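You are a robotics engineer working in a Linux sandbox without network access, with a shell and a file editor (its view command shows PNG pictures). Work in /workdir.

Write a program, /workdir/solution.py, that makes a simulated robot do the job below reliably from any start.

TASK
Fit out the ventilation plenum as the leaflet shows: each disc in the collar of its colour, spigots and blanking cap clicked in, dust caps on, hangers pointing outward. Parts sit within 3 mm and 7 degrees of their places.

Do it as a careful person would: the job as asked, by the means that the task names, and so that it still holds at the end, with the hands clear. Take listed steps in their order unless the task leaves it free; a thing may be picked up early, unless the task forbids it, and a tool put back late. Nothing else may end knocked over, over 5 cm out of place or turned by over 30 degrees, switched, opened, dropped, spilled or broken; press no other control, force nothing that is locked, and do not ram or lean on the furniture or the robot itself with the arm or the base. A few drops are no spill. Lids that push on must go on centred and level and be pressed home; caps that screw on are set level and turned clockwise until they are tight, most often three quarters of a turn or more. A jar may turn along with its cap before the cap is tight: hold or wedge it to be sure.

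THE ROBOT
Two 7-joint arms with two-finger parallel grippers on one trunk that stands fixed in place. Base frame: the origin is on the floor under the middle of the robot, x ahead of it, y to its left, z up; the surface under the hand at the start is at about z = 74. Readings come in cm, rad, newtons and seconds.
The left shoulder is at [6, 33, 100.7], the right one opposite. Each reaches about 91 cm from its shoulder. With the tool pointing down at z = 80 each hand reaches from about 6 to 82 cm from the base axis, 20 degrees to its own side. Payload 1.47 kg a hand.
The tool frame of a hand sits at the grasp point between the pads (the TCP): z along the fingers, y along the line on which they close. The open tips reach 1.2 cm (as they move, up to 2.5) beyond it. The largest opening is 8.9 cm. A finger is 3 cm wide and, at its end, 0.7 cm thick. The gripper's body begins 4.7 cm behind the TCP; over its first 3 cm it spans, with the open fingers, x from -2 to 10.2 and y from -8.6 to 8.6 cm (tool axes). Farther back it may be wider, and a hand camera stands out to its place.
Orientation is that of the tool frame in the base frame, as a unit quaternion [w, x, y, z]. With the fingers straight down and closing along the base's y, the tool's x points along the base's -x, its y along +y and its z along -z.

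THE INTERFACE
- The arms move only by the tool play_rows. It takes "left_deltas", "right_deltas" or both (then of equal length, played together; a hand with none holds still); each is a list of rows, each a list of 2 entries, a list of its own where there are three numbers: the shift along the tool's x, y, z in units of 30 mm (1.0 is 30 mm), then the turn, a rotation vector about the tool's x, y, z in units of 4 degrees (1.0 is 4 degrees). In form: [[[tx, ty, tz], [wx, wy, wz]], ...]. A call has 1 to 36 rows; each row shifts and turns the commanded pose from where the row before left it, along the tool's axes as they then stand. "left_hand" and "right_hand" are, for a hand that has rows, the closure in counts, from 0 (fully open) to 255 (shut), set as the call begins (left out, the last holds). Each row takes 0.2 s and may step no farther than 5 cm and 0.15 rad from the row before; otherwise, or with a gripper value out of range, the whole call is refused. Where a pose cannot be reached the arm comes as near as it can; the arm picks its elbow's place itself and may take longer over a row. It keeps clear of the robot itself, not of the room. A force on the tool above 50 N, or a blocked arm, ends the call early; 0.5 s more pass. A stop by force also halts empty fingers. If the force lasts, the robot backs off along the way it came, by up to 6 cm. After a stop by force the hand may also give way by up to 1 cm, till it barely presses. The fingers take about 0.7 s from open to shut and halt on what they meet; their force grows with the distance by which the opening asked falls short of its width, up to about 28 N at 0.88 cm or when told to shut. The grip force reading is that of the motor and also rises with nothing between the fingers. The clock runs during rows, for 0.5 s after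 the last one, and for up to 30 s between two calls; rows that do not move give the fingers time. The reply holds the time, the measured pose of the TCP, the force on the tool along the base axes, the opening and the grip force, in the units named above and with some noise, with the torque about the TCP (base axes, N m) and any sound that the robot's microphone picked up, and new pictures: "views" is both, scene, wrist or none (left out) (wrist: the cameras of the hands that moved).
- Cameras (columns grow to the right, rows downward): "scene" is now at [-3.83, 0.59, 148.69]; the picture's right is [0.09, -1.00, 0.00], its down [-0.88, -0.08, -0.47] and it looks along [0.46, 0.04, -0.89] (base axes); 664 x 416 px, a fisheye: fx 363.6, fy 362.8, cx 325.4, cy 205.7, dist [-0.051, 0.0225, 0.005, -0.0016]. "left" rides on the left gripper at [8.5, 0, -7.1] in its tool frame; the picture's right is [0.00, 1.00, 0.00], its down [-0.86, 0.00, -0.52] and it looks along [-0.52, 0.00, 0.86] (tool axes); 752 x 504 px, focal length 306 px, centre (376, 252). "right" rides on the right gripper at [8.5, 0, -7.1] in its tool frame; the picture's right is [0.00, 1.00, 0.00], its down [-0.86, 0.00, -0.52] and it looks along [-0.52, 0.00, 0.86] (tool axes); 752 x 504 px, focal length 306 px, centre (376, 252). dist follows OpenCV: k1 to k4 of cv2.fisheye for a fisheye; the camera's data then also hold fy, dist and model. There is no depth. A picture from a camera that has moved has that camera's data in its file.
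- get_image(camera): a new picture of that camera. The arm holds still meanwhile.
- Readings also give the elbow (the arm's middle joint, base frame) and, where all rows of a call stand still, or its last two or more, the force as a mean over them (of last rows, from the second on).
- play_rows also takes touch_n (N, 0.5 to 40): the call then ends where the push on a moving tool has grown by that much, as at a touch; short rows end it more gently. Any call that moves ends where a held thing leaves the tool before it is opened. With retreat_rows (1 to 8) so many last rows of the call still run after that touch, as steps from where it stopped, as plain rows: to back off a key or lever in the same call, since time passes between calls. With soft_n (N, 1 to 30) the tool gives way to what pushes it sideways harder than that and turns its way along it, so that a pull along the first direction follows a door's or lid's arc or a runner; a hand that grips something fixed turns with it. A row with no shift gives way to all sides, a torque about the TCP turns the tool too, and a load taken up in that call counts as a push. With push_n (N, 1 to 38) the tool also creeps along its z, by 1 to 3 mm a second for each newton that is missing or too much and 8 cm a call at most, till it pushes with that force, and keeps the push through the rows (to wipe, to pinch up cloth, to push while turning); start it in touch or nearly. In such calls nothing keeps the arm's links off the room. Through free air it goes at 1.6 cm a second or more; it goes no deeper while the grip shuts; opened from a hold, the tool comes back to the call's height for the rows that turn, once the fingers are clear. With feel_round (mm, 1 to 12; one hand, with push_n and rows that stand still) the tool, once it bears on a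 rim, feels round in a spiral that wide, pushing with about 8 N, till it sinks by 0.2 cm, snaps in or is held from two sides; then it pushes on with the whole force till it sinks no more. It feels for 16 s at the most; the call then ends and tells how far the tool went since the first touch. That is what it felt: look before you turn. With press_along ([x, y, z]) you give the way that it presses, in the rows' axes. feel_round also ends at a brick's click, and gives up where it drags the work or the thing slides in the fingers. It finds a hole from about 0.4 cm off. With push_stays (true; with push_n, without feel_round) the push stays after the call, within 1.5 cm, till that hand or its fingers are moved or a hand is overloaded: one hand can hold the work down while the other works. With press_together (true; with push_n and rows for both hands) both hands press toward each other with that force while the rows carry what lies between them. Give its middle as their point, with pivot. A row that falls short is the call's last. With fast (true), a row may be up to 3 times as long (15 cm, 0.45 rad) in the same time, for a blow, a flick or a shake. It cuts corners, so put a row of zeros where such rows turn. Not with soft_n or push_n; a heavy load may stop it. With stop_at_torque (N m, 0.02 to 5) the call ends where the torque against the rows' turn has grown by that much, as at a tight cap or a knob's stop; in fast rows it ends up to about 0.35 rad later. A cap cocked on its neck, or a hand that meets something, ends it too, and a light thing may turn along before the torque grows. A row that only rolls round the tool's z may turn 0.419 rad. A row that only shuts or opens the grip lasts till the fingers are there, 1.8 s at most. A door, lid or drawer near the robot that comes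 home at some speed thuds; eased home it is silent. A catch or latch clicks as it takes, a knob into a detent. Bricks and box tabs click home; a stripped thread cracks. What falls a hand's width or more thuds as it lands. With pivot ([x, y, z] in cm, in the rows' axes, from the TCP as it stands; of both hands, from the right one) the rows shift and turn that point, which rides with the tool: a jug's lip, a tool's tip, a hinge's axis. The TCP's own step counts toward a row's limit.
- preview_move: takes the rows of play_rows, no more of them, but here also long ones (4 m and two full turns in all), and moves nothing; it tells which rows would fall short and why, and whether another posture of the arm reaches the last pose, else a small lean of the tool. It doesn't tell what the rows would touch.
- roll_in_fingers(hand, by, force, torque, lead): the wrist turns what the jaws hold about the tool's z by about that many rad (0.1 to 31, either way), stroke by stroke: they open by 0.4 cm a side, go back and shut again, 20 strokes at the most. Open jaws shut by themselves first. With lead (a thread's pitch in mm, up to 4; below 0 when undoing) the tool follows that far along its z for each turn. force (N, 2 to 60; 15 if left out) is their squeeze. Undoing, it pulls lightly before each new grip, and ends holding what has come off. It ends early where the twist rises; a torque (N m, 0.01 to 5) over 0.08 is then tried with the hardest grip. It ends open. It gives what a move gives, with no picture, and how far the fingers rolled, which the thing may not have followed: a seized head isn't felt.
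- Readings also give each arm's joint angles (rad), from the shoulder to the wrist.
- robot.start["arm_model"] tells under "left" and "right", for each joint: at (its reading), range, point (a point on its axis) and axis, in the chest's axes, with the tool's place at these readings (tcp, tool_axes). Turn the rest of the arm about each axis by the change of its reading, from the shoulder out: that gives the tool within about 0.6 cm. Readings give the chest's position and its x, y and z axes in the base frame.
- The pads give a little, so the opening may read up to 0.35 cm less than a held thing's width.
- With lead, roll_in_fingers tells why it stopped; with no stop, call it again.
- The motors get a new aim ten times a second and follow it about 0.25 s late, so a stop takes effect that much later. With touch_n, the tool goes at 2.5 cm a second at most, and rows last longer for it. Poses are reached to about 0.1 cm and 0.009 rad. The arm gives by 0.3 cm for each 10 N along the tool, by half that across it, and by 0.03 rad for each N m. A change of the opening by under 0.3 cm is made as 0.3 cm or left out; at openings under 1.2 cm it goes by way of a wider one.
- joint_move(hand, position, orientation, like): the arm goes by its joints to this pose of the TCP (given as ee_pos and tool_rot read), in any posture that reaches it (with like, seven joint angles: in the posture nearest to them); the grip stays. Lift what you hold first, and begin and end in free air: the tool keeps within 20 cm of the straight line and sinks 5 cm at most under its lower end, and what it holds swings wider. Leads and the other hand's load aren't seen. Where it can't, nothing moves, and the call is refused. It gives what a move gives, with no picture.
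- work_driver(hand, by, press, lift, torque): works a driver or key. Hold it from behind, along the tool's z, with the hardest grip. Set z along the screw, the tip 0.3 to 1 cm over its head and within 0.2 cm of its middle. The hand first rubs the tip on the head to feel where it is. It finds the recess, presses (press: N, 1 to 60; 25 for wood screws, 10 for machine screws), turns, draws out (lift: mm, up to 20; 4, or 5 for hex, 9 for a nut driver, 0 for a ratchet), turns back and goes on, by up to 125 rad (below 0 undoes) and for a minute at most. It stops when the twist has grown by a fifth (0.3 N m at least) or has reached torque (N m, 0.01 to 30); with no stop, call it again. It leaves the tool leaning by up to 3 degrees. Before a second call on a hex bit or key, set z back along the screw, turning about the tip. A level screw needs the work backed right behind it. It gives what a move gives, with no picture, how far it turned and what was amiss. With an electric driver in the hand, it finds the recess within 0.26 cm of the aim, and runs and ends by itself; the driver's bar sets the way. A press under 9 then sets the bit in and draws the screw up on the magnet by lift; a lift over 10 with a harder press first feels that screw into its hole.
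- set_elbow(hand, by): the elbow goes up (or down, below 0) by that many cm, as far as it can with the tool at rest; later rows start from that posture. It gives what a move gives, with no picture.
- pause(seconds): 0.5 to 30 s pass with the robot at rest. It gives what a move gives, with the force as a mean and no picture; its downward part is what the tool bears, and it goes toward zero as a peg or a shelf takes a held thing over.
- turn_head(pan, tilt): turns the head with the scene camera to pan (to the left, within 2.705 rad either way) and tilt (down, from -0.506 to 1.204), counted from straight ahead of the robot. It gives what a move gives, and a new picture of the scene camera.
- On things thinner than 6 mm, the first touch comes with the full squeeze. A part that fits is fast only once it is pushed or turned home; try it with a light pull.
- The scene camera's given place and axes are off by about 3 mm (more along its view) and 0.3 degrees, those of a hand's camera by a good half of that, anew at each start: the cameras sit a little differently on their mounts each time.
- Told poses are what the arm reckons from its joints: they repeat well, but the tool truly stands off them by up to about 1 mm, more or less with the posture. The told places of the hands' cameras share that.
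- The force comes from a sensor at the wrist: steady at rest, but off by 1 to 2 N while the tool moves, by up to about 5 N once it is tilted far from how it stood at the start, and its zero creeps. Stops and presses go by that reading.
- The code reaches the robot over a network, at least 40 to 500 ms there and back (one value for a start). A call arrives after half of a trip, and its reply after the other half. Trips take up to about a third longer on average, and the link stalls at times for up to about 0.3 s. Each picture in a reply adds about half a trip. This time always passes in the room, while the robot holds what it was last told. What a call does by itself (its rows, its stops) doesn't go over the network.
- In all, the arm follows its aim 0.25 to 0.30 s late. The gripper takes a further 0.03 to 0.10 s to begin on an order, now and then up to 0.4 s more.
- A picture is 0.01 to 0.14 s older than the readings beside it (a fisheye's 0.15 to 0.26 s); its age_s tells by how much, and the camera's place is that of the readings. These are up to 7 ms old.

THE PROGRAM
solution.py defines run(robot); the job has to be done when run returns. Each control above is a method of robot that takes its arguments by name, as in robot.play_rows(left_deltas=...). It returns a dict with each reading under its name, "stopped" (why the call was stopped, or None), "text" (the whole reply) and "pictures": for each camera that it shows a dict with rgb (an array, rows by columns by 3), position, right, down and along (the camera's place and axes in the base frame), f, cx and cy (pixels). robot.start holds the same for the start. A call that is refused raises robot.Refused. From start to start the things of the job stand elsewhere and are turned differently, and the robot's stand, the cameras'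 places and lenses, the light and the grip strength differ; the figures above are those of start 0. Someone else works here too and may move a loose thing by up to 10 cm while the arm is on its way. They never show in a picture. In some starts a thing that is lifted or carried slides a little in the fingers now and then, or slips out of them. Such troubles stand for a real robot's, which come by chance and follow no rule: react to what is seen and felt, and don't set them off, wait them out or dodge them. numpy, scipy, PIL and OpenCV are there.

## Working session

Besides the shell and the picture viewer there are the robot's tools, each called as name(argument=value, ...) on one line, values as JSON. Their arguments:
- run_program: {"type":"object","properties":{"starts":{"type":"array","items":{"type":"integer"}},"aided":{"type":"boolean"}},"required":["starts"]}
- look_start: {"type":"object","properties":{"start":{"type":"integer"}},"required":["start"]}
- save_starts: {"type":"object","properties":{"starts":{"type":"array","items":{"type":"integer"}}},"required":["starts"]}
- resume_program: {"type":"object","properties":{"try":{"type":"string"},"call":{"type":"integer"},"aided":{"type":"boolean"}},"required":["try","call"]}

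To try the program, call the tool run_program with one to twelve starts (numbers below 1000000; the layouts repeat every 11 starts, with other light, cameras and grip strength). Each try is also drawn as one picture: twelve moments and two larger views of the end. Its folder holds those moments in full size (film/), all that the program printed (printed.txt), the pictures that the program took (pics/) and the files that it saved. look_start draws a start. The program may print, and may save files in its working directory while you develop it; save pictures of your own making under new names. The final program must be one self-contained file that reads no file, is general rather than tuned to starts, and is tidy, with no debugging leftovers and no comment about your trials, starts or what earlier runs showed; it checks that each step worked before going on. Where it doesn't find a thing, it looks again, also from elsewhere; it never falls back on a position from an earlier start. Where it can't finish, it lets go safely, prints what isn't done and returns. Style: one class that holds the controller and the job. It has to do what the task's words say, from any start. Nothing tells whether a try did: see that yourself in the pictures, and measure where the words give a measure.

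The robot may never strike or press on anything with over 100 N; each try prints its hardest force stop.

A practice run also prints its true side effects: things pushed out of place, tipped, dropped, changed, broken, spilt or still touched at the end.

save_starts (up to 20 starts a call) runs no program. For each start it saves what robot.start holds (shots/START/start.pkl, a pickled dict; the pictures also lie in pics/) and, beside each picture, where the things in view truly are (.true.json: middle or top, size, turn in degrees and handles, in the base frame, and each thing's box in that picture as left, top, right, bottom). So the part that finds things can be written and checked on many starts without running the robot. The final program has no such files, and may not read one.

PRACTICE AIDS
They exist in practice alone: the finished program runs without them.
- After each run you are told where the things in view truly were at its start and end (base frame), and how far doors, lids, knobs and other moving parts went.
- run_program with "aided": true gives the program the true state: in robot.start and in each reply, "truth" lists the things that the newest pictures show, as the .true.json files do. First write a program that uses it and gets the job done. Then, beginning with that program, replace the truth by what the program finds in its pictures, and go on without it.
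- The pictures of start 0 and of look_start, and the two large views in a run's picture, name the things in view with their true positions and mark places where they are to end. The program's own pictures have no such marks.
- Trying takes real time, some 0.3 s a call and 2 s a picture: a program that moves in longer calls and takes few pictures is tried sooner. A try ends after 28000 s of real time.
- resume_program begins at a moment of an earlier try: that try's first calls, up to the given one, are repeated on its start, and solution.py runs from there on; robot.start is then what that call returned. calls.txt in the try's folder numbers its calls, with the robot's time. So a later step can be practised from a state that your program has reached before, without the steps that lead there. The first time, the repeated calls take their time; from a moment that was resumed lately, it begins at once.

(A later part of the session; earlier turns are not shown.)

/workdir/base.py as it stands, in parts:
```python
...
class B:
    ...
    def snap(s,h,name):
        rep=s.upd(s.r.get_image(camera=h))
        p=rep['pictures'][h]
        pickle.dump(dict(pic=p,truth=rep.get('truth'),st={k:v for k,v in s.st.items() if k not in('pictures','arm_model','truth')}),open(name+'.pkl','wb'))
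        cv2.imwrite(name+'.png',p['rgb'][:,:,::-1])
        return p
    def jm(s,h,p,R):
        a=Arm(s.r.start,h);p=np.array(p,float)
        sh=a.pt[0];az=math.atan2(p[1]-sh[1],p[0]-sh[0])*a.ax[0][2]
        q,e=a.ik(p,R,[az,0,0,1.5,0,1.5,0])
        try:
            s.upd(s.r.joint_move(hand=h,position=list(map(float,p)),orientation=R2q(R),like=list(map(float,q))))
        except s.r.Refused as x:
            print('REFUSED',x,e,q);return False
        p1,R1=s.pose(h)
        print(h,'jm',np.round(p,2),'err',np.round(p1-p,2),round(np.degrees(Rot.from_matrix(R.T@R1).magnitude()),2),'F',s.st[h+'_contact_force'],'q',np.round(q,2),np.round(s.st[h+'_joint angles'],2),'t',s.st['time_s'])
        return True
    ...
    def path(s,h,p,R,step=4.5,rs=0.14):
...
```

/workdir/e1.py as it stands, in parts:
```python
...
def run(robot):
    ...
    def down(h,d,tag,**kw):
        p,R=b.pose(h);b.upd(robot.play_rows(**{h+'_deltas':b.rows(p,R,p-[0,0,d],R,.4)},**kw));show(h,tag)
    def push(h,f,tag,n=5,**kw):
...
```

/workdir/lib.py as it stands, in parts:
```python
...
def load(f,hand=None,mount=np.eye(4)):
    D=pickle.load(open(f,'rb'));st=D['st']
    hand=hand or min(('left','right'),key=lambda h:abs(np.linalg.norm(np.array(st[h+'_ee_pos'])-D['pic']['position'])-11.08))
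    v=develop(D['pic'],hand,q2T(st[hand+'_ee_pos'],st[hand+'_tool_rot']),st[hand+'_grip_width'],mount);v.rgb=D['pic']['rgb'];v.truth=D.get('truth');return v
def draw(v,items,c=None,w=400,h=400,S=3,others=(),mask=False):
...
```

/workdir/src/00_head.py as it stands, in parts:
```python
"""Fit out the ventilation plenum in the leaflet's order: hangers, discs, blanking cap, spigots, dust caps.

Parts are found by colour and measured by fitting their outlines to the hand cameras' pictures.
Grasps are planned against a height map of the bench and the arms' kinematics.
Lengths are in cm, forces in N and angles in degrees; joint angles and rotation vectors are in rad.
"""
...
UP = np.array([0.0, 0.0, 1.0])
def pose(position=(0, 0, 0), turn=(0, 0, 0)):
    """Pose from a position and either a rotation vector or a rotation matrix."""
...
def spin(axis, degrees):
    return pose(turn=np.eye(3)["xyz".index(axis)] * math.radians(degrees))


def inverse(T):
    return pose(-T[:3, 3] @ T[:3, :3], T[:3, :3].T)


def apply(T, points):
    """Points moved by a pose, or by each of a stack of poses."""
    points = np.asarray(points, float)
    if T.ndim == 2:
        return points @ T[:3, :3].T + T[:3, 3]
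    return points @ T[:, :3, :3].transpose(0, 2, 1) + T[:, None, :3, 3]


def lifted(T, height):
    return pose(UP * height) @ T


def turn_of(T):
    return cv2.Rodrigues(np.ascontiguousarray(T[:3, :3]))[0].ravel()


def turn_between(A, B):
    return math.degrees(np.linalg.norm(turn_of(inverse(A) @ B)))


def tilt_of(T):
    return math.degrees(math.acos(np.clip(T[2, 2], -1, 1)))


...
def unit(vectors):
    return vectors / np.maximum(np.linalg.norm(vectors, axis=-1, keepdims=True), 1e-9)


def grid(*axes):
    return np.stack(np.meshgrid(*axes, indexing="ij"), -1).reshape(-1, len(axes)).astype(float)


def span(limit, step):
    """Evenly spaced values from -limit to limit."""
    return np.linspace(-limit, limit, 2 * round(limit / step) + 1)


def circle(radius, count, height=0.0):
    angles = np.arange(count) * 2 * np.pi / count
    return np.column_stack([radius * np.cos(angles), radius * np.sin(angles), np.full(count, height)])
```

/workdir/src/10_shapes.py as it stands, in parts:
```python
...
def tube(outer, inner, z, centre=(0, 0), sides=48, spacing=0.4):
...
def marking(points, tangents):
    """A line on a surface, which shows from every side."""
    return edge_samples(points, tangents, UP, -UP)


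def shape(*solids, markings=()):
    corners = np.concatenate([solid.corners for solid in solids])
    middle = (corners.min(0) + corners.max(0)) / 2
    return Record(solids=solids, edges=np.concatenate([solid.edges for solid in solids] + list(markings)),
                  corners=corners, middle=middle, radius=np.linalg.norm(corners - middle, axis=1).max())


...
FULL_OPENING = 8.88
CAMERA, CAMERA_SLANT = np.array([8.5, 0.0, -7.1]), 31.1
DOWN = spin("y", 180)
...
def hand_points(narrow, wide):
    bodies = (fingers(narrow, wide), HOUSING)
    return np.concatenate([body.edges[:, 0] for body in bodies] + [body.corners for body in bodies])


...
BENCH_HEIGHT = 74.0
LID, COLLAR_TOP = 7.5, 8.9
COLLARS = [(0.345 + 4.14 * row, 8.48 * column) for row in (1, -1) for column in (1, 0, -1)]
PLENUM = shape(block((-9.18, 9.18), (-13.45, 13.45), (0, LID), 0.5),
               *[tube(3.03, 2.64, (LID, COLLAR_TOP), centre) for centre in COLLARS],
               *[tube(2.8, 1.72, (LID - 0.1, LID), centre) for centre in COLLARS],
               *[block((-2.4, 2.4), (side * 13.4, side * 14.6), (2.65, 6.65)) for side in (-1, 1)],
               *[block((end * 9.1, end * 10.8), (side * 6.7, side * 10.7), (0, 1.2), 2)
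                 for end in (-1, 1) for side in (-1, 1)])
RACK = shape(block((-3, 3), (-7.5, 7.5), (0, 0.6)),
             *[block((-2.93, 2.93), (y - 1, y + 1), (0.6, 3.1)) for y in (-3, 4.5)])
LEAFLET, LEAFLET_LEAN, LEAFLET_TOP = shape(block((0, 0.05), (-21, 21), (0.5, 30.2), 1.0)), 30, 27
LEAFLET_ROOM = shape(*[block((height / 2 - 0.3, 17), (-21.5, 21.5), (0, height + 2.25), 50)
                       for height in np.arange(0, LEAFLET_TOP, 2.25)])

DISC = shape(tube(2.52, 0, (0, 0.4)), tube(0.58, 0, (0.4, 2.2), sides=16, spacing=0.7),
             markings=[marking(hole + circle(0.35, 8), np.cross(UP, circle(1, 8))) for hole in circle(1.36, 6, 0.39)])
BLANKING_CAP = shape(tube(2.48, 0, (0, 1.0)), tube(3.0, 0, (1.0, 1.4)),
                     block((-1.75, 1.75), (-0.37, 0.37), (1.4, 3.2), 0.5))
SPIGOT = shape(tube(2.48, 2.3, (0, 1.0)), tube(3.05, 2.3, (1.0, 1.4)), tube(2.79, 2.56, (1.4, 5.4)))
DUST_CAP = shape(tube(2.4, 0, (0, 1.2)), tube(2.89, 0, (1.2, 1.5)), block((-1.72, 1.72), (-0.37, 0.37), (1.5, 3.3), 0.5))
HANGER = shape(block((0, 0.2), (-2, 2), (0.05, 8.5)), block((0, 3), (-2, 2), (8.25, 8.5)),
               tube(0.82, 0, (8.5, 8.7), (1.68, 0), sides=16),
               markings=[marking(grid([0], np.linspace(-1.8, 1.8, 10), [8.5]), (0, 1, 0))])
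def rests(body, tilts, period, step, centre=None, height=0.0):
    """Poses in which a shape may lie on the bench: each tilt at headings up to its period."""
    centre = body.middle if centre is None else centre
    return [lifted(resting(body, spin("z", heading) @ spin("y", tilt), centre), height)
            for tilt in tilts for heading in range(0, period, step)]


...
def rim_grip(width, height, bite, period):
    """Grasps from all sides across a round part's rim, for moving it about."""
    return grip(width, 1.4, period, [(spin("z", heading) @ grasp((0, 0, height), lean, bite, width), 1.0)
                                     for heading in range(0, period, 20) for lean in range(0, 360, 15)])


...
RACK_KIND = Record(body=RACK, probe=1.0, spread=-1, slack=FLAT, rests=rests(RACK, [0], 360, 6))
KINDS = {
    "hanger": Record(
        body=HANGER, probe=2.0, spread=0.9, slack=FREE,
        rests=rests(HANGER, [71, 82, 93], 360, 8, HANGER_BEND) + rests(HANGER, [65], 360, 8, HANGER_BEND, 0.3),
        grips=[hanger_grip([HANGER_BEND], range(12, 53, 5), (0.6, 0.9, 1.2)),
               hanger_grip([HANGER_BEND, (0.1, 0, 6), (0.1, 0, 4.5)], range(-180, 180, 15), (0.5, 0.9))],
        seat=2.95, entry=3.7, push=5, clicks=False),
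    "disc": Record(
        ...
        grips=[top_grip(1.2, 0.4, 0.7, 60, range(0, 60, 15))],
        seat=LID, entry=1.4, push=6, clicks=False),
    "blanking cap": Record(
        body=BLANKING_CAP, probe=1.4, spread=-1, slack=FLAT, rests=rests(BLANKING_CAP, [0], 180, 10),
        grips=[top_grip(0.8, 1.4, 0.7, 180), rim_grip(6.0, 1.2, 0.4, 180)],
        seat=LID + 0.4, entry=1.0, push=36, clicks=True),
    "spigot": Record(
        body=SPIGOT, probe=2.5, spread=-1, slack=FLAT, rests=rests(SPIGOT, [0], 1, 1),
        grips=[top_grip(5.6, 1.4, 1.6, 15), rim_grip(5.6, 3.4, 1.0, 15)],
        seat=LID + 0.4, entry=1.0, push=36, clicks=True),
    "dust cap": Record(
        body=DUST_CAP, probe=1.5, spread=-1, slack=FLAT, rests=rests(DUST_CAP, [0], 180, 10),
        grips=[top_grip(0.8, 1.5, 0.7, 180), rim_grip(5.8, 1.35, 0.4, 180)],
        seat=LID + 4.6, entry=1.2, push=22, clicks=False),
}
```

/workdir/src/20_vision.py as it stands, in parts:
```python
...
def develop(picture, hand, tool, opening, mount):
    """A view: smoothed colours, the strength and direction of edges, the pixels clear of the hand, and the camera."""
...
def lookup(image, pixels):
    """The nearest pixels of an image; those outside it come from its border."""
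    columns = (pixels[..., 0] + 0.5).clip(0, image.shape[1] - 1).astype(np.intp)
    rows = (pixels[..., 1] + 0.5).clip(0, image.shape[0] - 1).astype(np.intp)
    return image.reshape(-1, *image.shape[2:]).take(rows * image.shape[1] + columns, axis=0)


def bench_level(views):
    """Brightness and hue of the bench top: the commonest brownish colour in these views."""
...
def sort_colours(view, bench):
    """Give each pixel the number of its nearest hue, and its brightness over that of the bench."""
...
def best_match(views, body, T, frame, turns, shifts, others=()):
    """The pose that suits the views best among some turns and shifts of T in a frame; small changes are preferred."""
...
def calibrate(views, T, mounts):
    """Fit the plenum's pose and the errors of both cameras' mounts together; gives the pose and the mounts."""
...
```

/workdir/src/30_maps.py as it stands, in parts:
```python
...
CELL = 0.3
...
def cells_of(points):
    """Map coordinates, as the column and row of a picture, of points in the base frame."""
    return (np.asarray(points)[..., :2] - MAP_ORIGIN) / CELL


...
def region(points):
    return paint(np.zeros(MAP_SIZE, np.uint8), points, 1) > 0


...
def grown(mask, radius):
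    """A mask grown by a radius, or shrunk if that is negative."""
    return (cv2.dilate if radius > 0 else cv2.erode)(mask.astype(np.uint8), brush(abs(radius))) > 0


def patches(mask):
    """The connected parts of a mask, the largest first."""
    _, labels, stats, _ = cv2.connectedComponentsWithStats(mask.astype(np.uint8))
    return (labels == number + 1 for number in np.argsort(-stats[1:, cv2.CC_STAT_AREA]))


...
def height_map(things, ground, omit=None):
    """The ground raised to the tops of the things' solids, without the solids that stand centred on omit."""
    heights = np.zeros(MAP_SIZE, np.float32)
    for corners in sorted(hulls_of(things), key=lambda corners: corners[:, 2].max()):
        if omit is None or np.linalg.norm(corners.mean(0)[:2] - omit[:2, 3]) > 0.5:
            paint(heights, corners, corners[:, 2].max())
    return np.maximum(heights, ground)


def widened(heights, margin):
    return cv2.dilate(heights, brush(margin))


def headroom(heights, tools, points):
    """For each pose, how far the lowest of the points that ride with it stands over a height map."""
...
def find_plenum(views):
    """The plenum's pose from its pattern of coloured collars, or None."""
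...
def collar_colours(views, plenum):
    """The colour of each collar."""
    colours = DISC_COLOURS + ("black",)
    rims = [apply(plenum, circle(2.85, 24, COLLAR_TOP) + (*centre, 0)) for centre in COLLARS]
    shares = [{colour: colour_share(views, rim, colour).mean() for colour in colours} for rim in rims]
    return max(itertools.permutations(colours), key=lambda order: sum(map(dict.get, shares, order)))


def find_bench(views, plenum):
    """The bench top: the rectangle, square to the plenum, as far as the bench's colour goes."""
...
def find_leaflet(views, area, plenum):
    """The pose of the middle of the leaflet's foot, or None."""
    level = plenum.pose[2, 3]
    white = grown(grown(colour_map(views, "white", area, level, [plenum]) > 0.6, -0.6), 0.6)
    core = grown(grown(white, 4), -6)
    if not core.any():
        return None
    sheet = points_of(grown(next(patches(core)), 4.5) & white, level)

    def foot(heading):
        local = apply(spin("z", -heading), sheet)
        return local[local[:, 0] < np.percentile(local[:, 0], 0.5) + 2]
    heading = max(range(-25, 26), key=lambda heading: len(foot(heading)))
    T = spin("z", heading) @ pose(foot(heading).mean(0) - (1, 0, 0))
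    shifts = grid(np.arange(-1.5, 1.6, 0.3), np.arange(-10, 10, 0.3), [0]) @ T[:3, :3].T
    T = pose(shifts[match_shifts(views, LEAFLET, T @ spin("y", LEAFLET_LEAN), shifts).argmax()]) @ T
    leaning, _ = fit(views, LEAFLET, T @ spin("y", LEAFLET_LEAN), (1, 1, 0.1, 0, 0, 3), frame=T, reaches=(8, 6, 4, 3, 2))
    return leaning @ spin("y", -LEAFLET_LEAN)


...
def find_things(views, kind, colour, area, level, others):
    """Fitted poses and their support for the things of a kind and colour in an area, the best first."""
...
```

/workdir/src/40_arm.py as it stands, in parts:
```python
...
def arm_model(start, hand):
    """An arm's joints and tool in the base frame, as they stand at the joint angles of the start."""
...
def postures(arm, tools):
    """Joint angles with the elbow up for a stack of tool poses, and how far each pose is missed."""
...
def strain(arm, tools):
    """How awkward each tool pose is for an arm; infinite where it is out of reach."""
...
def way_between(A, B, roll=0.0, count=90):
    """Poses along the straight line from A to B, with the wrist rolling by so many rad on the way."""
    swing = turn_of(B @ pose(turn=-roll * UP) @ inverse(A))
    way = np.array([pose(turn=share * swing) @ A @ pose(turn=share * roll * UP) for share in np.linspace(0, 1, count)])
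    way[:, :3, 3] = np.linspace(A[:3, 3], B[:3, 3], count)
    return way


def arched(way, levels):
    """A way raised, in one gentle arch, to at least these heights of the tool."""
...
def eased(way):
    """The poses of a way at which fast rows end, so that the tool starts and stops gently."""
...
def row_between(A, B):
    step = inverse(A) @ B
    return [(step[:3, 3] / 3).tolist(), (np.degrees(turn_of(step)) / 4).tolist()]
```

```bash
cd /workdir && python - <<'E'
s=open('src/10_shapes.py').read()
s=s.replace('''def shape(*solids''','''def ring(radius, count, centre):
    return marking(circle(radius, count) + centre, np.cross(UP, circle(1, count)))


def shape(*solids''')
s=s.replace('''DISC = shape(tube(2.52, 0, (0, 0.4)), tube(0.58, 0, (0.4, 2.2), sides=16, spacing=0.7),
             markings=[marking(hole + circle(0.35, 8), np.cross(UP, circle(1, 8))) for hole in circle(1.36, 6, 0.39)])''','''DISC = shape(tube(2.52, 0, (0.05, 0.4)), tube(0.6, 0, (0.4, 2.2), sides=16, spacing=0.7),
             markings=[ring(0.35, 8, hole) for hole in circle(1.36, 6, 0.39)])'''.replace('0.05','0'))
s=s.replace('''SPIGOT = shape(tube(2.48, 2.3, (0, 1.0)), tube(3.05, 2.3, (1.0, 1.4)), tube(2.79, 2.56, (1.4, 5.4)))''','''SPIGOT = shape(tube(2.45, 2.3, (0, 1.0)), tube(3.05, 2.3, (1.0, 1.4)), tube(2.8, 2.56, (1.4, 5.4)),
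               markings=[ring(2.8, 48, height * UP) for height in (4.0, 4.3)])''')
s=s.replace("tube(2.48, 0, (0, 1.0)), tube(3.0","tube(2.45, 0, (0, 1.0)), tube(3.0").replace("tube(2.89, 0, (1.2, 1.5))","tube(2.9, 0, (1.2, 1.5))")
open('src/10_shapes.py','w').write(s)
s=open('src/30_maps.py').read()
s=s.replace('''    shifts = grid(np.arange(-1.5, 1.6, 0.3), np.arange(-10, 10, 0.3), [0]) @ T[:3, :3].T''','''    shifts = grid(span(1.5, 0.3), span(10, 0.3), [0]) @ T[:3, :3].T''')
s=s.replace('''without the solids that stand centred on omit''','''without the round solids that are centred on omit''')
s=s.replace("if omit is None or np.linalg.norm(","if omit is None or len(corners) == 8 or np.linalg.norm(")
s=s.replace('''def patches(mask):''','''def around(point, radius):
    return region(circle(radius, 32) + point)


def patches(mask):''')
open('src/30_maps.py','w').write(s)
s=open('src/00_head.py').read()
s=s.replace('''def turn_between(''','''def from_quaternion(position, quaternion):
    axis = np.array(quaternion[1:], float)
    return pose(position, 2 * math.atan2(np.linalg.norm(axis), quaternion[0]) * unit(axis))


def quaternion_of(T):
    half = np.linalg.norm(turn_of(T)) / 2
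    return [math.cos(half), *(math.sin(half) * unit(turn_of(T))).tolist()]


def turn_between(''')
open('src/00_head.py','w').write(s)
E
cat > src/50_job.py <<'E'


# ---------------------------------------------------------------- the job

STILL = [[0, 0, 0], [0, 0, 0]]
CLEARANCE, TALLEST_PART = 2.0, 5.5
MARGINS = ((0.3, np.inf), (0.6, 1.5), (1.2, 0.5))  # room beside the hand, and the cost of not having it
SIGHTED = 0.42  # the share of a thing's outline that has to show


class PlenumJob:
    """The controller and the job. A step that fails raises RuntimeError; the job then looks again and goes on."""

    def __init__(self, robot):
        self.robot, self.state = robot, dict(robot.start)
        self.arms = {hand: arm_model(robot.start, hand) for hand in SIDES}
        self.mounts = {hand: np.eye(4) for hand in SIDES}
        self.hand, self.held = "left", None
        self.plenum, self.bench, self.bench_levels = None, None, {}
        self.fixtures, self.parts, self.seats, self.views, self.shunned = [], [], [], [], []

    # ------------------------------------------------------------ moving

    def call(self, control, **arguments):
        reply = getattr(self.robot, control)(**arguments)
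        self.state.update(reply)
        return reply

    def reading(self, name, hand=None):
        return self.state[f"{hand or self.hand}_{name}"]

    def tool(self, hand=None):
        return from_quaternion(self.reading("ee_pos", hand), self.reading("tool_rot", hand))

    def holds(self, grip):
        return abs(self.reading("grip_width") - grip.width) < 0.4

    def play(self, rows, opening=None, **options):
        """Play rows with the working hand; gives the last reply."""
        if opening is not None:
            options[self.hand + "_hand"] = int(np.clip(round((FULL_OPENING - opening) / 0.035), 0, 255))
        for first in range(0, len(rows), 36):
            reply = self.call("play_rows", **{self.hand + "_deltas": rows[first:first + 36]}, **options)
            if self.held and not self.holds(self.held.grip):
                self.held = None
                raise RuntimeError("the part left the fingers")
            if reply["stopped"]:
                break
        return reply

    def follow(self, ways, opening=None):
        """Go along some ways through free air."""
        poses = [T for way in ways for T in eased(way)]
        rows = [row_between(A, B) for A, B in zip([self.tool()] + poses, poses)]
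        stopped = self.play(rows or [STILL], opening, fast=True)["stopped"]
        if stopped:
            raise RuntimeError(stopped)

    def move(self, goal):
        self.follow([way_between(self.tool(), goal)])

    def safe_levels(self, tools, opening):
        """The heights at which these poses keep the hand, and what it holds, clear of everything."""
        narrow, wide = sorted((self.reading("grip_width"), opening or self.reading("grip_width")))
        points = hand_points(math.floor(narrow), math.ceil(wide))
        if self.held:
            points = np.vstack([points, apply(self.held.in_hand, self.held.part.body.corners)])
        floor = np.float32(BENCH_HEIGHT + (TALLEST_PART if self.fixtures else LEAFLET_TOP))
        return tools[:, 2, 3] + CLEARANCE - headroom(widened(height_map(self.things(), floor), CLEARANCE), tools, points)

    def raised(self, tools, opening=None):
        """These poses, each raised as far as it needs to be clear of everything."""
        tools = np.array(tools)
        tools[:, 2, 3] = np.maximum(tools[:, 2, 3], self.safe_levels(tools, opening))
        return tools

    def travel(self, goal, opening=None):
        """Go straight up, across over all that stands between, and straight down to the goal."""
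        start, arm = self.tool(), self.arms[self.hand]
        roll = postures(arm, goal[None])[0][0, 6] - self.reading("joint angles")[6]
        way = way_between(start, goal, roll * arm.roll_sense)
        way = arched(way, self.safe_levels(way, opening))
        if opening and way[0, 2, 3] > start[2, 3] + 1:
            self.move(way[0])
        self.follow([way_between(self.tool(), way[0]), way, way_between(way[-1], goal)], opening)

    def lower(self, goal, force):
        """Go slowly to the goal, ending at a touch; gives how far above it the tool ended."""
        start = self.tool()
        way = way_between(start, goal, count=2 + int(np.linalg.norm((goal - start)[:3, 3]) / 0.45))
        self.play([row_between(A, B) for A, B in zip(way, way[1:])], touch_n=force)
        return self.tool()[2, 3] - goal[2, 3]

    def push(self, force, rows=6, **options):
        """Push straight down; gives whether a click was heard."""
        reply = self.play([STILL] * rows, push_n=force, press_along=(-self.tool()[2, :3]).tolist(), **options)
        return any(line.startswith("heard") and ("snap" in line or "click" in line)
                   for line in reply["text"].splitlines())

    def set_opening(self, opening):
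        self.play([STILL], opening)

    def park(self):
        """Take the working hand up and aside, with its elbow up again."""
        goal = pose((31, 38 * SIDES[self.hand], 111)) @ spin("z", 180) @ DOWN
        self.travel(goal)
        if abs(self.reading("joint angles")[2]) > 0.3:
            self.call("joint_move", hand=self.hand, position=goal[:3, 3].tolist(), orientation=quaternion_of(goal),
                      like=postures(self.arms[self.hand], goal[None])[0][0].tolist())

    def use(self, hand):
        """Make a hand the working one."""
        if hand != self.hand or abs(self.reading("joint angles")[2]) > 0.7:
            self.park()
        self.hand = hand

    # ------------------------------------------------------------ looking

    def things(self):
        return self.fixtures + self.parts + [seat.part for seat in self.seats if seat.part]

    def view_from(self, picture, hand):
        view = develop(picture, hand, self.tool(hand), self.reading("grip_width", hand), self.mounts[hand])
        if hand in self.bench_levels:
            sort_colours(view, self.bench_levels[hand])
        return view

    def look(self):
        return self.view_from(self.call("get_image", camera=self.hand)["pictures"][self.hand], self.hand)

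    def look_at(self, point, turn=0, distance=44):
        """Views of a point, one or none, from above and facing the shoulder, or turned so far from that."""
        arm = self.arms[self.hand]
        inward = arm.points[0] - point
        heading = pose(point) @ spin("z", math.degrees(math.atan2(inward[1], inward[0])) + turn)
        back = DOWN @ pose(-CAMERA) @ spin("y", -CAMERA_SLANT) @ pose(-distance * UP) @ spin("y", CAMERA_SLANT)
        tools = self.raised([heading @ spin("y", CAMERA_SLANT - slant) @ back
                             for slant in (16, 28, 5, 40, -5, -15, -25)], FULL_OPENING)
        reachable = tools[np.isfinite(self.reach_costs(self.hand, tools))]
        if not len(reachable):
            return []
        self.travel(reachable[0], FULL_OPENING)
        return [self.look()]

    def find_workplace(self):
        """Find the plenum, set the cameras right by it, and map the bench with all that is on it."""
        views = [self.view_from(self.robot.start["pictures"][hand], hand) for hand in SIDES]
        self.hand = "right"
        self.park()
        for turn in (0, 60, -60):
            for hand, side in SIDES.items():
                self.use(hand)
                views += [view for x in (70, 50, 28) for view in self.look_at((x, 12 * side, BENCH_HEIGHT), turn)]
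                self.bench_levels[hand] = bench_level([view for view in views if view.hand == hand])
            for view in views:
                sort_colours(view, self.bench_levels[view.hand])
            T = find_plenum(views)
            if T is not None:
                break
        else:
            raise RuntimeError("the plenum is not in sight")
        for hand in reversed(SIDES):
            self.use(hand)
            views += self.look_at(apply(T, (0, 0, LID)), 80 * SIDES[hand], 34)
            views += [view for x in (12, -16) for view in self.look_at(apply(T, (x, 42 * SIDES[hand], 0)))]
        T, self.mounts = calibrate(views, T, self.mounts)
        self.plenum, self.bench = Record(body=PLENUM, pose=T), find_bench(views, T)
        leaflet = find_leaflet(views, self.bench, self.plenum)
        self.fixtures = [self.plenum] + ([] if leaflet is None else [Record(body=LEAFLET_ROOM, pose=leaflet)])
        self.fixtures += [Record(body=RACK, pose=rack) for rack, support in find_things(
            views, RACK_KIND, "wood", grown(self.bench, -3), T[2, 3], self.fixtures)[:1] if support > 0.25]
        self.list_seats(collar_colours(views, T))
        self.take_stock(views, self.bench)

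    def list_seats(self, colours):
        def add(name, colour, place, heading):
            T = self.plenum.pose @ pose((*place, KINDS[name].seat)) @ spin("z", heading)
            self.seats.append(Record(name=name, colour=colour, pose=T, part=None))
        for side in SIDES.values():
            add("hanger", "grey", (0, 13.85 * side), 90 * side)
        for place, colour in zip(COLLARS, colours):
            stack = {"disc": colour, "spigot": "grey", "dust cap": "red"}
            for name, shade in ({"blanking cap": "black"} if colour == "black" else stack).items():
                add(name, shade, place, 90)

    def missing(self, name, colour):
        """How many parts of a sort are still needed beyond those that are known."""
        def count(items):
            return sum((item.name, item.colour) == (name, colour) for item in items)
        return count(seat for seat in self.seats if not seat.part) - count(self.parts)

    def take_stock(self, views, area):
        """Find anew the loose parts in an area; the grey ones last, as they are the hardest to tell."""
        self.parts = [part for part in self.parts if not lookup(area, cells_of(apply(part.pose, part.body.middle)))]
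        area = grown(area, 4) & grown(self.bench, -1)
        sorts = [("disc", colour) for colour in DISC_COLOURS]
        for name, colour in sorts + [("dust cap", "red"), ("spigot", "grey"), ("blanking cap", "black"), ("hanger", "grey")]:
            if not self.missing(name, colour):
                continue
            kind = KINDS[name]
            for T, support in find_things(views, kind, colour, area, self.plenum.pose[2, 3], self.things()):
                middle = apply(T, kind.body.middle)
                apart = all(np.linalg.norm(apply(part.pose, part.body.middle) - middle) > 3 for part in self.parts)
                if apart and self.missing(name, colour) and support > (SIGHTED if colour == "grey" else 0.3):
                    self.parts.append(Record(name=name, colour=colour, kind=kind, body=kind.body, pose=T))

    def look_around(self, place):
        """Look from three sides at the bench around a place, and take stock there."""
        point = np.r_[place[:2], BENCH_HEIGHT]
        views = [view for turn in (-70, 0, 70) for view in self.look_at(point, turn, 36)]
        if len(views) > 1:
            self.take_stock(views, around(point, 16))

    def search_bench(self, turn):
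        """Look over the whole bench and take stock."""
        views = []
        for hand in sorted(SIDES, key=lambda hand: hand != self.hand):
            self.use(hand)
            for x, y in ((-18, 14), (14, 14), (14, 42), (-18, 42)):
                views += self.look_at(apply(self.plenum.pose, (x, y * SIDES[hand], 0)), turn * SIDES[hand], 40)
        self.take_stock(views, self.bench)

    # ------------------------------------------------------------ planning

    def reach_costs(self, hand, tools):
        across = -SIDES[hand] * tools[:, 1, 3]
        return strain(self.arms[hand], tools) + np.where(across < 30, (across - 10).clip(min=0) / 12, np.inf)

    def site(self, T, part=None, seat=None):
        """A pose for a part, with height maps of what stands around it; walls may stand beyond the bench."""
        ground = np.where(grown(self.bench, 4), self.plenum.pose[2, 3], 200).astype(np.float32)
        ground[:, :self.bench.any(0).argmax()] = BENCH_HEIGHT
        heights = height_map([thing for thing in self.things() if thing is not part], ground, T)
        return Record(pose=T, part=part, seat=seat, maps=[widened(heights, margin) for margin, _ in MARGINS], costs={})

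    def efforts(self, site, hand, grip):
        """The cost of each of a grip's tool poses at a site; infinite where the hand has no room or no reach."""
        if (hand, id(grip)) not in site.costs:
            tools = (site.pose @ grip.tools).reshape(-1, 4, 4)
            costs = np.where(tools[:, 2, 2] < -0.2, 0, np.inf)
            for heights, (_, cost) in zip(site.maps, MARGINS):
                left = np.isfinite(costs)
                costs[left] += np.where(headroom(heights, tools[left], hand_points(grip.width, grip.opening)) < 0.12, cost, 0)
            for height in (0, 11):
                left = np.isfinite(costs)
                costs[left] += self.reach_costs(hand, lifted(tools[left], height)) / 2
            for tool in self.shunned:
                costs += 3 * (np.linalg.norm(tools - tool, axis=(1, 2)) < 1)
            site.costs[hand, id(grip)] = costs.reshape(grip.tools.shape[:2])
        return site.costs[hand, id(grip)]

    def route(self, source, target, grips, hands=SIDES):
        """The easiest hand and grasp for taking a part from one site to another."""
        best = Record(cost=np.inf)
        for hand, grip in itertools.product(hands, grips):
            turning = np.linalg.norm((source.pose @ grip.tools - self.tool(hand))[..., :3, :3], axis=(2, 3))
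            taking = self.efforts(source, hand, grip) + 0.3 * turning
            if np.isinf(taking).all():
                continue
            leaving = self.efforts(target, hand, grip)
            costs = taking.min(1) + leaving.min(1) + grip.costs + 0.4 * (hand != self.hand)
            choice = costs.argmin()
            if costs[choice] < best.cost:
                taken, left = (grip.tools[choice, each[choice].argmin()] for each in (taking, leaving))
                best = Record(cost=costs[choice], hand=hand, grip=grip, grasp=taken, source=source, target=target,
                              goal=target.pose @ left @ inverse(taken))
        return best

    def free_spots(self):
        """Places with room for a part, the handiest for both hands first."""
        taken = (height_map(self.things(), np.float32(0)) > 0) | ~self.bench
        room = cv2.distanceTransform((~taken).astype(np.uint8), cv2.DIST_L2, 3) * CELL
        spots = grid(np.arange(28, 70), np.arange(-45, 46), [self.plenum.pose[2, 3]])
        spots = spots[lookup(room, cells_of(spots)) > 5.5]
        merit = 3 * lookup(room, cells_of(spots)).clip(max=9) - np.hypot(spots[:, 0] - 44, spots[:, 1] / 1.5)
        spots = spots[np.argsort(-merit)]
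        while len(spots):
            yield spots[0]
            spots = spots[np.linalg.norm(spots - spots[0], axis=1) > 6]

    def detour(self, source, targets, grips, hands=SIDES):
        """The easiest way to set a part down on the bench so that a hand can take it on to one of the targets."""
        kind, best = source.part.kind, Record(cost=np.inf)
        maps = self.site(np.eye(4), source.part).maps
        for tried, spot in enumerate(self.free_spots()):
            if tried >= (3 if best.cost < np.inf else 10):
                break
            for rest in kind.lays:
                stop = Record(pose=pose(spot) @ rest, seat=None, maps=maps, costs={})
                onward = min(self.route(stop, target, kind.grips[:1]).cost for target in targets)
                if onward < best.cost:
                    plan = self.route(source, stop, grips, hands)
                    plan.cost += onward
                    best = min(best, plan, key=lambda plan: plan.cost)
        return best

    def plan(self, seats):
        """The next move of a step: the easiest of the best pairing of parts and seats, else one by way of the bench."""
        targets = [self.site(seat.pose, seat=seat) for seat in seats]
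        sources = [self.site(part.pose, part) for part in self.parts if part.name == seats[0].name]
        plans = [[self.route(source, target, source.part.kind.grips[:1] if source.part.colour == target.seat.colour else [])
                  for target in targets] for source in sources]
        pairing = min(itertools.permutations(range(len(targets)), len(sources)),
                      key=lambda order: sum(min(row[i].cost, 20) for row, i in zip(plans, order)))
        best = min((row[i] for row, i in zip(plans, pairing)), key=lambda plan: plan.cost)
        for source in sources:
            if best.cost > 8:
                own = [target for target in targets if target.seat.colour == source.part.colour]
                best = min(best, self.detour(source, own, source.part.kind.grips), key=lambda plan: plan.cost)
        if best.cost == np.inf:
            raise RuntimeError("there is no way to take the part")
        return best

    # ------------------------------------------------------------ handling parts

    def locate(self, part):
        """Measure a loose part from close by."""
        views, others = [self.look()], [thing for thing in self.things() if thing is not part]
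        frame = pose(apply(part.pose, part.body.middle))
        T = best_match(views, part.body, part.pose, frame, grid([0], [0], span(30, 5)),
                       grid(span(0.6, 0.1), span(0.6, 0.1), [0]), others)
        part.pose, support = fit(views, part.body, T, part.kind.slack, others)
        if support < SIGHTED:
            raise RuntimeError("the part is not where it was")

    def pick(self, plan):
        """Take the plan's part; gives the plan as the close look has changed it."""
        part = plan.source.part
        self.use(plan.hand)
        self.trouble = apply(part.pose, part.body.middle)
        stand_off = lifted(part.pose @ plan.grasp @ pose(-4 * UP), 6)
        self.travel(self.raised([stand_off], plan.grip.opening)[0], plan.grip.opening)
        self.locate(part)
        plan = self.route(self.site(part.pose, part), plan.target, [plan.grip], [plan.hand])
        if plan.cost == np.inf:
            raise RuntimeError("there is no room for the fingers")
        tool = part.pose @ plan.grasp
        self.travel(lifted(tool, 5))
        blocked = self.lower(tool, 6) > 0.35
        if not blocked:
            self.set_opening(0)
        if blocked or not self.holds(plan.grip):
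            self.shunned.append(tool)
            self.set_opening(plan.grip.opening)
            raise RuntimeError("something is in the fingers' way" if blocked else "the fingers missed the part")
        in_hand = inverse(self.tool()) @ part.pose
        in_hand = pose(in_hand[:3, 3] * (1, 0, 1), inverse(plan.grasp)[:3, :3])
        self.parts = [other for other in self.parts if other is not part]
        self.held, self.trouble = Record(part=part, grip=plan.grip, in_hand=in_hand), None
        return plan

    def measure_held(self, view):
        """See how the part sits in the fingers; it may have slid between the pads."""
        body, pads = self.held.part.body, view.tool @ pose(1.5 * UP)
        T = best_match([view], body, view.tool @ self.held.in_hand, pads, grid([0], span(20, 5), [0]),
                       grid(span(1.5, 0.15), [0], span(1.5, 0.15)))
        T, support = fit([view], body, T, (0.2, 0.01, 0.2, 0.1, 0.3, 0.3), frame=pads)
        if support > SIGHTED:
            self.held.in_hand = inverse(view.tool) @ T

    def let_go(self):
        """Open the fingers and rise; gives the part with the pose in which it was left."""
        held, self.held = self.held, None
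        held.part.pose = self.tool() @ held.in_hand
        self.set_opening(held.grip.opening)
        self.move(lifted(self.tool(), 10))
        return held.part

    def set_down(self, goal):
        """Put the held part on the bench."""
        self.travel(self.raised([lifted(goal, 6) @ inverse(self.held.in_hand)])[0])
        self.measure_held(self.look())
        tool = goal @ inverse(self.held.in_hand)
        self.move(lifted(tool, 4))
        self.lower(lifted(tool, -0.5), 4)
        part = self.let_go()
        part.pose = goal
        self.parts.append(part)

    def put_aside(self, seats):
        """Put the held part where it can be taken anew."""
        part, grip = self.held.part, self.held.grip
        held = Record(width=grip.width, opening=grip.opening, costs=np.zeros(1), tools=np.array(
            [[spin("z", heading) @ inverse(self.held.in_hand) for heading in range(0, 360, part.kind.period)]]))
        source = Record(pose=self.tool() @ self.held.in_hand, part=part, costs={(self.hand, id(held)): np.zeros(held.tools.shape[:2])})
        source.costs[self.hand, id(held)][0, 1:] = np.inf
        targets = [self.site(seat.pose, seat=seat) for seat in seats if seat.colour == part.colour]
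        plan = self.detour(source, targets, [held], [self.hand])
        if plan.cost == np.inf:
            raise RuntimeError("there is no room to put the part down")
        self.set_down(plan.goal)

    def line_up(self, goal):
        """Hold the part over its seat and measure both; gives the tool's pose for the part to be home."""
        kind = self.held.part.kind
        self.travel(self.raised([lifted(goal, kind.entry + 4) @ inverse(self.held.in_hand)])[0])
        view = self.look()
        self.measure_held(view)
        others = self.things()[1:] + [Record(body=kind.body, pose=view.tool @ self.held.in_hand)]
        plenum, _ = fit([view], PLENUM, self.plenum.pose, (0.05, 0.05, 0.005, 0, 0, 0.1), others, goal, (3, 3, 2, 2, 1.5))
        return plenum @ inverse(self.plenum.pose) @ goal @ inverse(self.held.in_hand)

    def enter(self, home):
        """Lower the part into the mouth of its seat, feeling for it if need be; gives whether it went in."""
        entry = self.held.part.kind.entry

        def inside():
            return self.tool()[2, 3] - home[2, 3] < entry - 0.5
        self.travel(lifted(home, entry + 2.2))
        for force in (4, 8):
            if self.lower(lifted(home, -0.3), force) < 0.7:
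                break
        if not inside():
            self.push(10, feel_round=5)
            self.lower(lifted(self.tool(), home[2, 3] - 0.3 - self.tool()[2, 3]), 6)
        return inside()

    def is_fast(self):
        """Try the held part with a light pull."""
        way = way_between(self.tool(), lifted(self.tool(), 0.6), count=13)
        return bool(self.play([row_between(A, B) for A, B in zip(way, way[1:])], touch_n=4)["stopped"])

    def insert(self, seat, goal):
        """Fit the held part in its seat, and check that it is there."""
        kind = self.held.part.kind
        for _ in range(3):
            home = self.line_up(goal)
            if not self.enter(home):
                continue
            clicked = self.push(kind.push)
            if not kind.clicks or clicked or self.push(38, 10) or self.is_fast():
                break
        else:
            raise RuntimeError("the part does not go home")
        part = self.let_go()
        part.pose = goal
        self.trouble = goal[:3, 3]
        if not self.sits(part, [self.look()]):
            raise RuntimeError("the part is not in its seat")
        seat.part, self.trouble = part, None

    def sits(self, part, views):
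        """Whether the views show a part at its place."""
        others = [thing for thing in self.things() if thing is not part]
        T, support = fit(views, part.body, part.pose, (0.1, 0.1, 0.1, 0.5, 0.5, 3), others)
        return support > 0.35 and np.linalg.norm((T - part.pose)[:3, 3]) < 0.4

    # ------------------------------------------------------------ the steps

    def do_step(self, name):
        """Fill all seats of a kind."""
        searches = iter((0, 60, -60))
        for _ in range(25):
            seats = [seat for seat in self.seats if seat.name == name and not seat.part]
            if not seats:
                return
            try:
                if self.held:
                    self.put_aside(seats)
                elif self.trouble is not None:
                    place, self.trouble = self.trouble, None
                    self.look_around(place)
                elif not any(part.name == name for part in self.parts):
                    self.search_bench(next(searches))
                else:
                    plan = self.pick(self.plan(seats))
                    if plan.target.seat:
                        self.insert(plan.target.seat, plan.goal)
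                    else:
                        self.set_down(plan.goal)
            except (RuntimeError, self.robot.Refused) as setback:
                print(f"{name}: {setback}")
                if self.trouble is None and not self.held:
                    self.trouble = self.tool()[:3, 3]
            except StopIteration:
                return

    def run(self):
        self.trouble = None
        self.find_workplace()
        for name in KINDS:
            self.do_step(name)
        self.park()
        left = [f"{seat.colour} {seat.name}" for seat in self.seats if not seat.part]
        print("Not fitted: " + ", ".join(left) if left else "The plenum is fitted out.")


def run(robot):
    PlenumJob(robot).run()
E
python - <<'E'
s=open('/workdir/src/10_shapes.py').read()
s=s.replace("        seat=2.95,","        period=360, lays=rests(HANGER, [71.3], 360, 30), seat=2.95,")
s=s.replace("        seat=LID, entry","        period=60, lays=rests(DISC, [0], 1, 1), seat=LID, entry")
s=s.replace("rim_grip(6.0, 1.2, 0.4, 180)],\n        seat","rim_grip(6.0, 1.2, 0.4, 180)],\n        period=180, lays=rests(BLANKING_CAP, [0], 180, 30), seat")
s=s.replace("rim_grip(5.6, 3.4, 1.0, 15)],\n        seat","rim_grip(5.6, 3.4, 1.0, 15)],\n        period=15, lays=rests(SPIGOT, [0], 1, 1), seat")
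s=s.replace("rim_grip(5.8, 1.35, 0.4, 180)],\n        seat","rim_grip(5.8, 1.35, 0.4, 180)],\n        period=180, lays=rests(DUST_CAP, [0], 180, 30), seat")
open('/workdir/src/10_shapes.py','w').write(s)
E
cat > tplan.py <<'E'
from lib import *
# offline: survey from saved pictures, then plan the whole job with instant moves
class R: pass
def world(k):
    f=f'/workdir/w{k}.pkl';st=pickle.load(open(f'shots/{k}/start.pkl','rb'));r=R();r.start=st;J=PlenumJob(r)
    if not os.path.exists(f):
        vs=[load(f) for f in sorted(glob.glob(f'runs/005_start{k}/s_*.pkl'))]+[J.view_from(st['pictures'][h],h) for h in SIDES]
        for h in SIDES:
            b=bench_level([v for v in vs if v.hand==h])
            for v in vs:
                if v.hand==h: sort_colours(v,b)
        T,m=calibrate(vs,find_plenum(vs),J.mounts);T[2,3]=74;J.plenum=Record(body=PLENUM,pose=T);J.bench=find_bench(vs,T);L=find_leaflet(vs,J.bench,J.plenum)
        J.fixtures=[J.plenum,Record(body=LEAFLET_ROOM,pose=L)];rack=find_things(vs,RACK_KIND,'wood',grown(J.bench,-3),74,J.fixtures)[0];J.fixtures.append(Record(body=RACK,pose=rack[0]))
        cols=collar_colours(vs,T);J.list_seats(cols);J.take_stock(vs,J.bench);print(k,len(J.parts),'rack',rack[1])
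        pickle.dump((T,J.bench,L,rack[0],cols,[(p.name,p.colour,p.pose) for p in J.parts]),open(f,'wb'));J=PlenumJob(r)
    T,J.bench,L,rack,cols,parts=pickle.load(open(f,'rb'));J.plenum=Record(body=PLENUM,pose=T);J.fixtures=[J.plenum,Record(body=LEAFLET_ROOM,pose=L),Record(body=RACK,pose=rack)];J.list_seats(cols)
    J.parts=[Record(name=n,colour=c,kind=KINDS[n],body=KINDS[n].body,pose=P) for n,c,P in parts]
    for h,s in SIDES.items(): J.state[h+'_ee_pos']=[31,38*s,111];J.state[h+'_tool_rot']=quaternion_of(spin('z',180)@DOWN)
    return J
if __name__=='__main__':
  for k in map(int,sys.argv[1:]):
    J=world(k);t0=time.time();out=[]
    for name in KINDS:
        for i in range(12):
            seats=[s for s in J.seats if s.name==name and not s.part]
            if not seats or not any(p.name==name for p in J.parts): break
            try: p=J.plan(seats)
            except RuntimeError: out.append(f'NOPLAN {name} {[q.pose[:3,3] for q in J.parts if q.name==name]}');break
            part=p.source.part;J.hand=p.hand;lean=180-tilt_of(part.pose@p.grasp);lean2=180-tilt_of(p.goal@p.grasp)
            if p.cost>2.5 or not p.target.seat or name=='hanger': out.append(f"{name[:4]} {p.hand[0]} {p.cost:.1f} ({part.pose[0,3]:.0f},{part.pose[1,3]:.0f}) {lean:.0f}/{lean2:.0f}"+('' if p.target.seat else f' VIA {p.goal[:2,3]} w{p.grip.width}'))
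            part.pose=p.goal
            if p.target.seat: p.target.seat.part=part;J.parts=[q for q in J.parts if q is not part]
    print(k,round(time.time()-t0),'s:',' | '.join(out))
E
export OMP_NUM_THREADS=1 OPENBLAS_NUM_THREADS=1; (python tplan.py 0 1 2 3 4 5 > /tmp/a.txt 2>&1 & python tplan.py 6 7 8 9 10 > /tmp/b.txt 2>&1; wait); cat /tmp/a.txt /tmp/b.txt
```

```text
0 18 rack 0.675667045847177
0 5 s: hang r 1.8 (65,-18) 34/37 | NOPLAN hanger [array([58.46, -0.14, 73.77])] | disc l 2.8 (41,-5) 20/20
1 18 rack 0.631879458407511
1 5 s: hang l 2.7 (61,-29) 34/37 | NOPLAN hanger [array([ 71.83, -16.19,  74.42])]
2 18 rack 0.6493272404952803
2 7 s: NOPLAN hanger [array([ 58.43, -22.47,  74.23]), array([ 68.96, -15.7 ,  75.84])] | dust r 4.5 (44,-5) 20/20
3 18 rack 0.6797986984150861
3 6 s: NOPLAN hanger [array([ 80.92, -31.93,  74.19]), array([ 76.41, -16.38,  74.2 ])]
4 18 rack 0.6448065571839808
4 4 s: hang r 1.7 (70,-31) 33/37 | hang l 2.5 (35,-27) 33/37
5 18 rack 0.651637561201561
5 5 s: hang r 5.2 (51,-26) 24/47 | hang r 4.3 (63,-25) 18/11 VIA [ 47.01 -10.31] w4.0 | hang r 1.5 (47,-10) 34/37 | dust r 4.2 (56,-13) 30/30 | dust l 2.4 (58,31) 15/15 VIA [43. -7.] w5.8
6 18 rack 0.6211273978613885
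6 9 s: hang l 4.4 (44,-23) 21/11 VIA [38.   25.38] w4.0 | hang l 1.8 (38,25) 34/37 | NOPLAN hanger [array([ 51.04, -16.58,  74.6 ])]
7 18 rack 0.6420725275413804
7 5 s: hang l 3.9 (35,-21) 12/11 VIA [48.   22.38] w4.0 | hang l 1.5 (48,22) 34/37 | hang r 3.1 (63,-0) 11/11 VIA [60.   -5.38] w4.0 | hang r 1.2 (60,-5) 34/37
8 18 rack 0.6668929372696665
8 9 s: hang l 5.3 (46,-32) 26/26 VIA [54.31 30.01] w4.0 | hang l 1.4 (54,30) 34/37 | NOPLAN hanger [array([76.85,  4.83, 74.07])]
9 18 rack 0.6365776882141991
9 9 s: hang l 3.9 (40,-17) 11/11 VIA [44.   27.38] w4.0 | hang l 1.6 (44,27) 34/37 | NOPLAN hanger [array([73.94,  3.32, 74.28])] | spig r 3.7 (85,-14) 30/30
10 18 rack 0.49605067633458855
10 6 s: hang l 5.9 (71,-22) 50/26 VIA [50.31 18.01] w4.0 | hang l 1.4 (50,18) 34/37 | hang r 13.4 (72,-30) 10/34 VIA [ 58.   -17.38] w4.0 | hang r 1.4 (58,-17) 34/37 | NOPLAN disc [array([77.93, -0.61, 73.93])]
```

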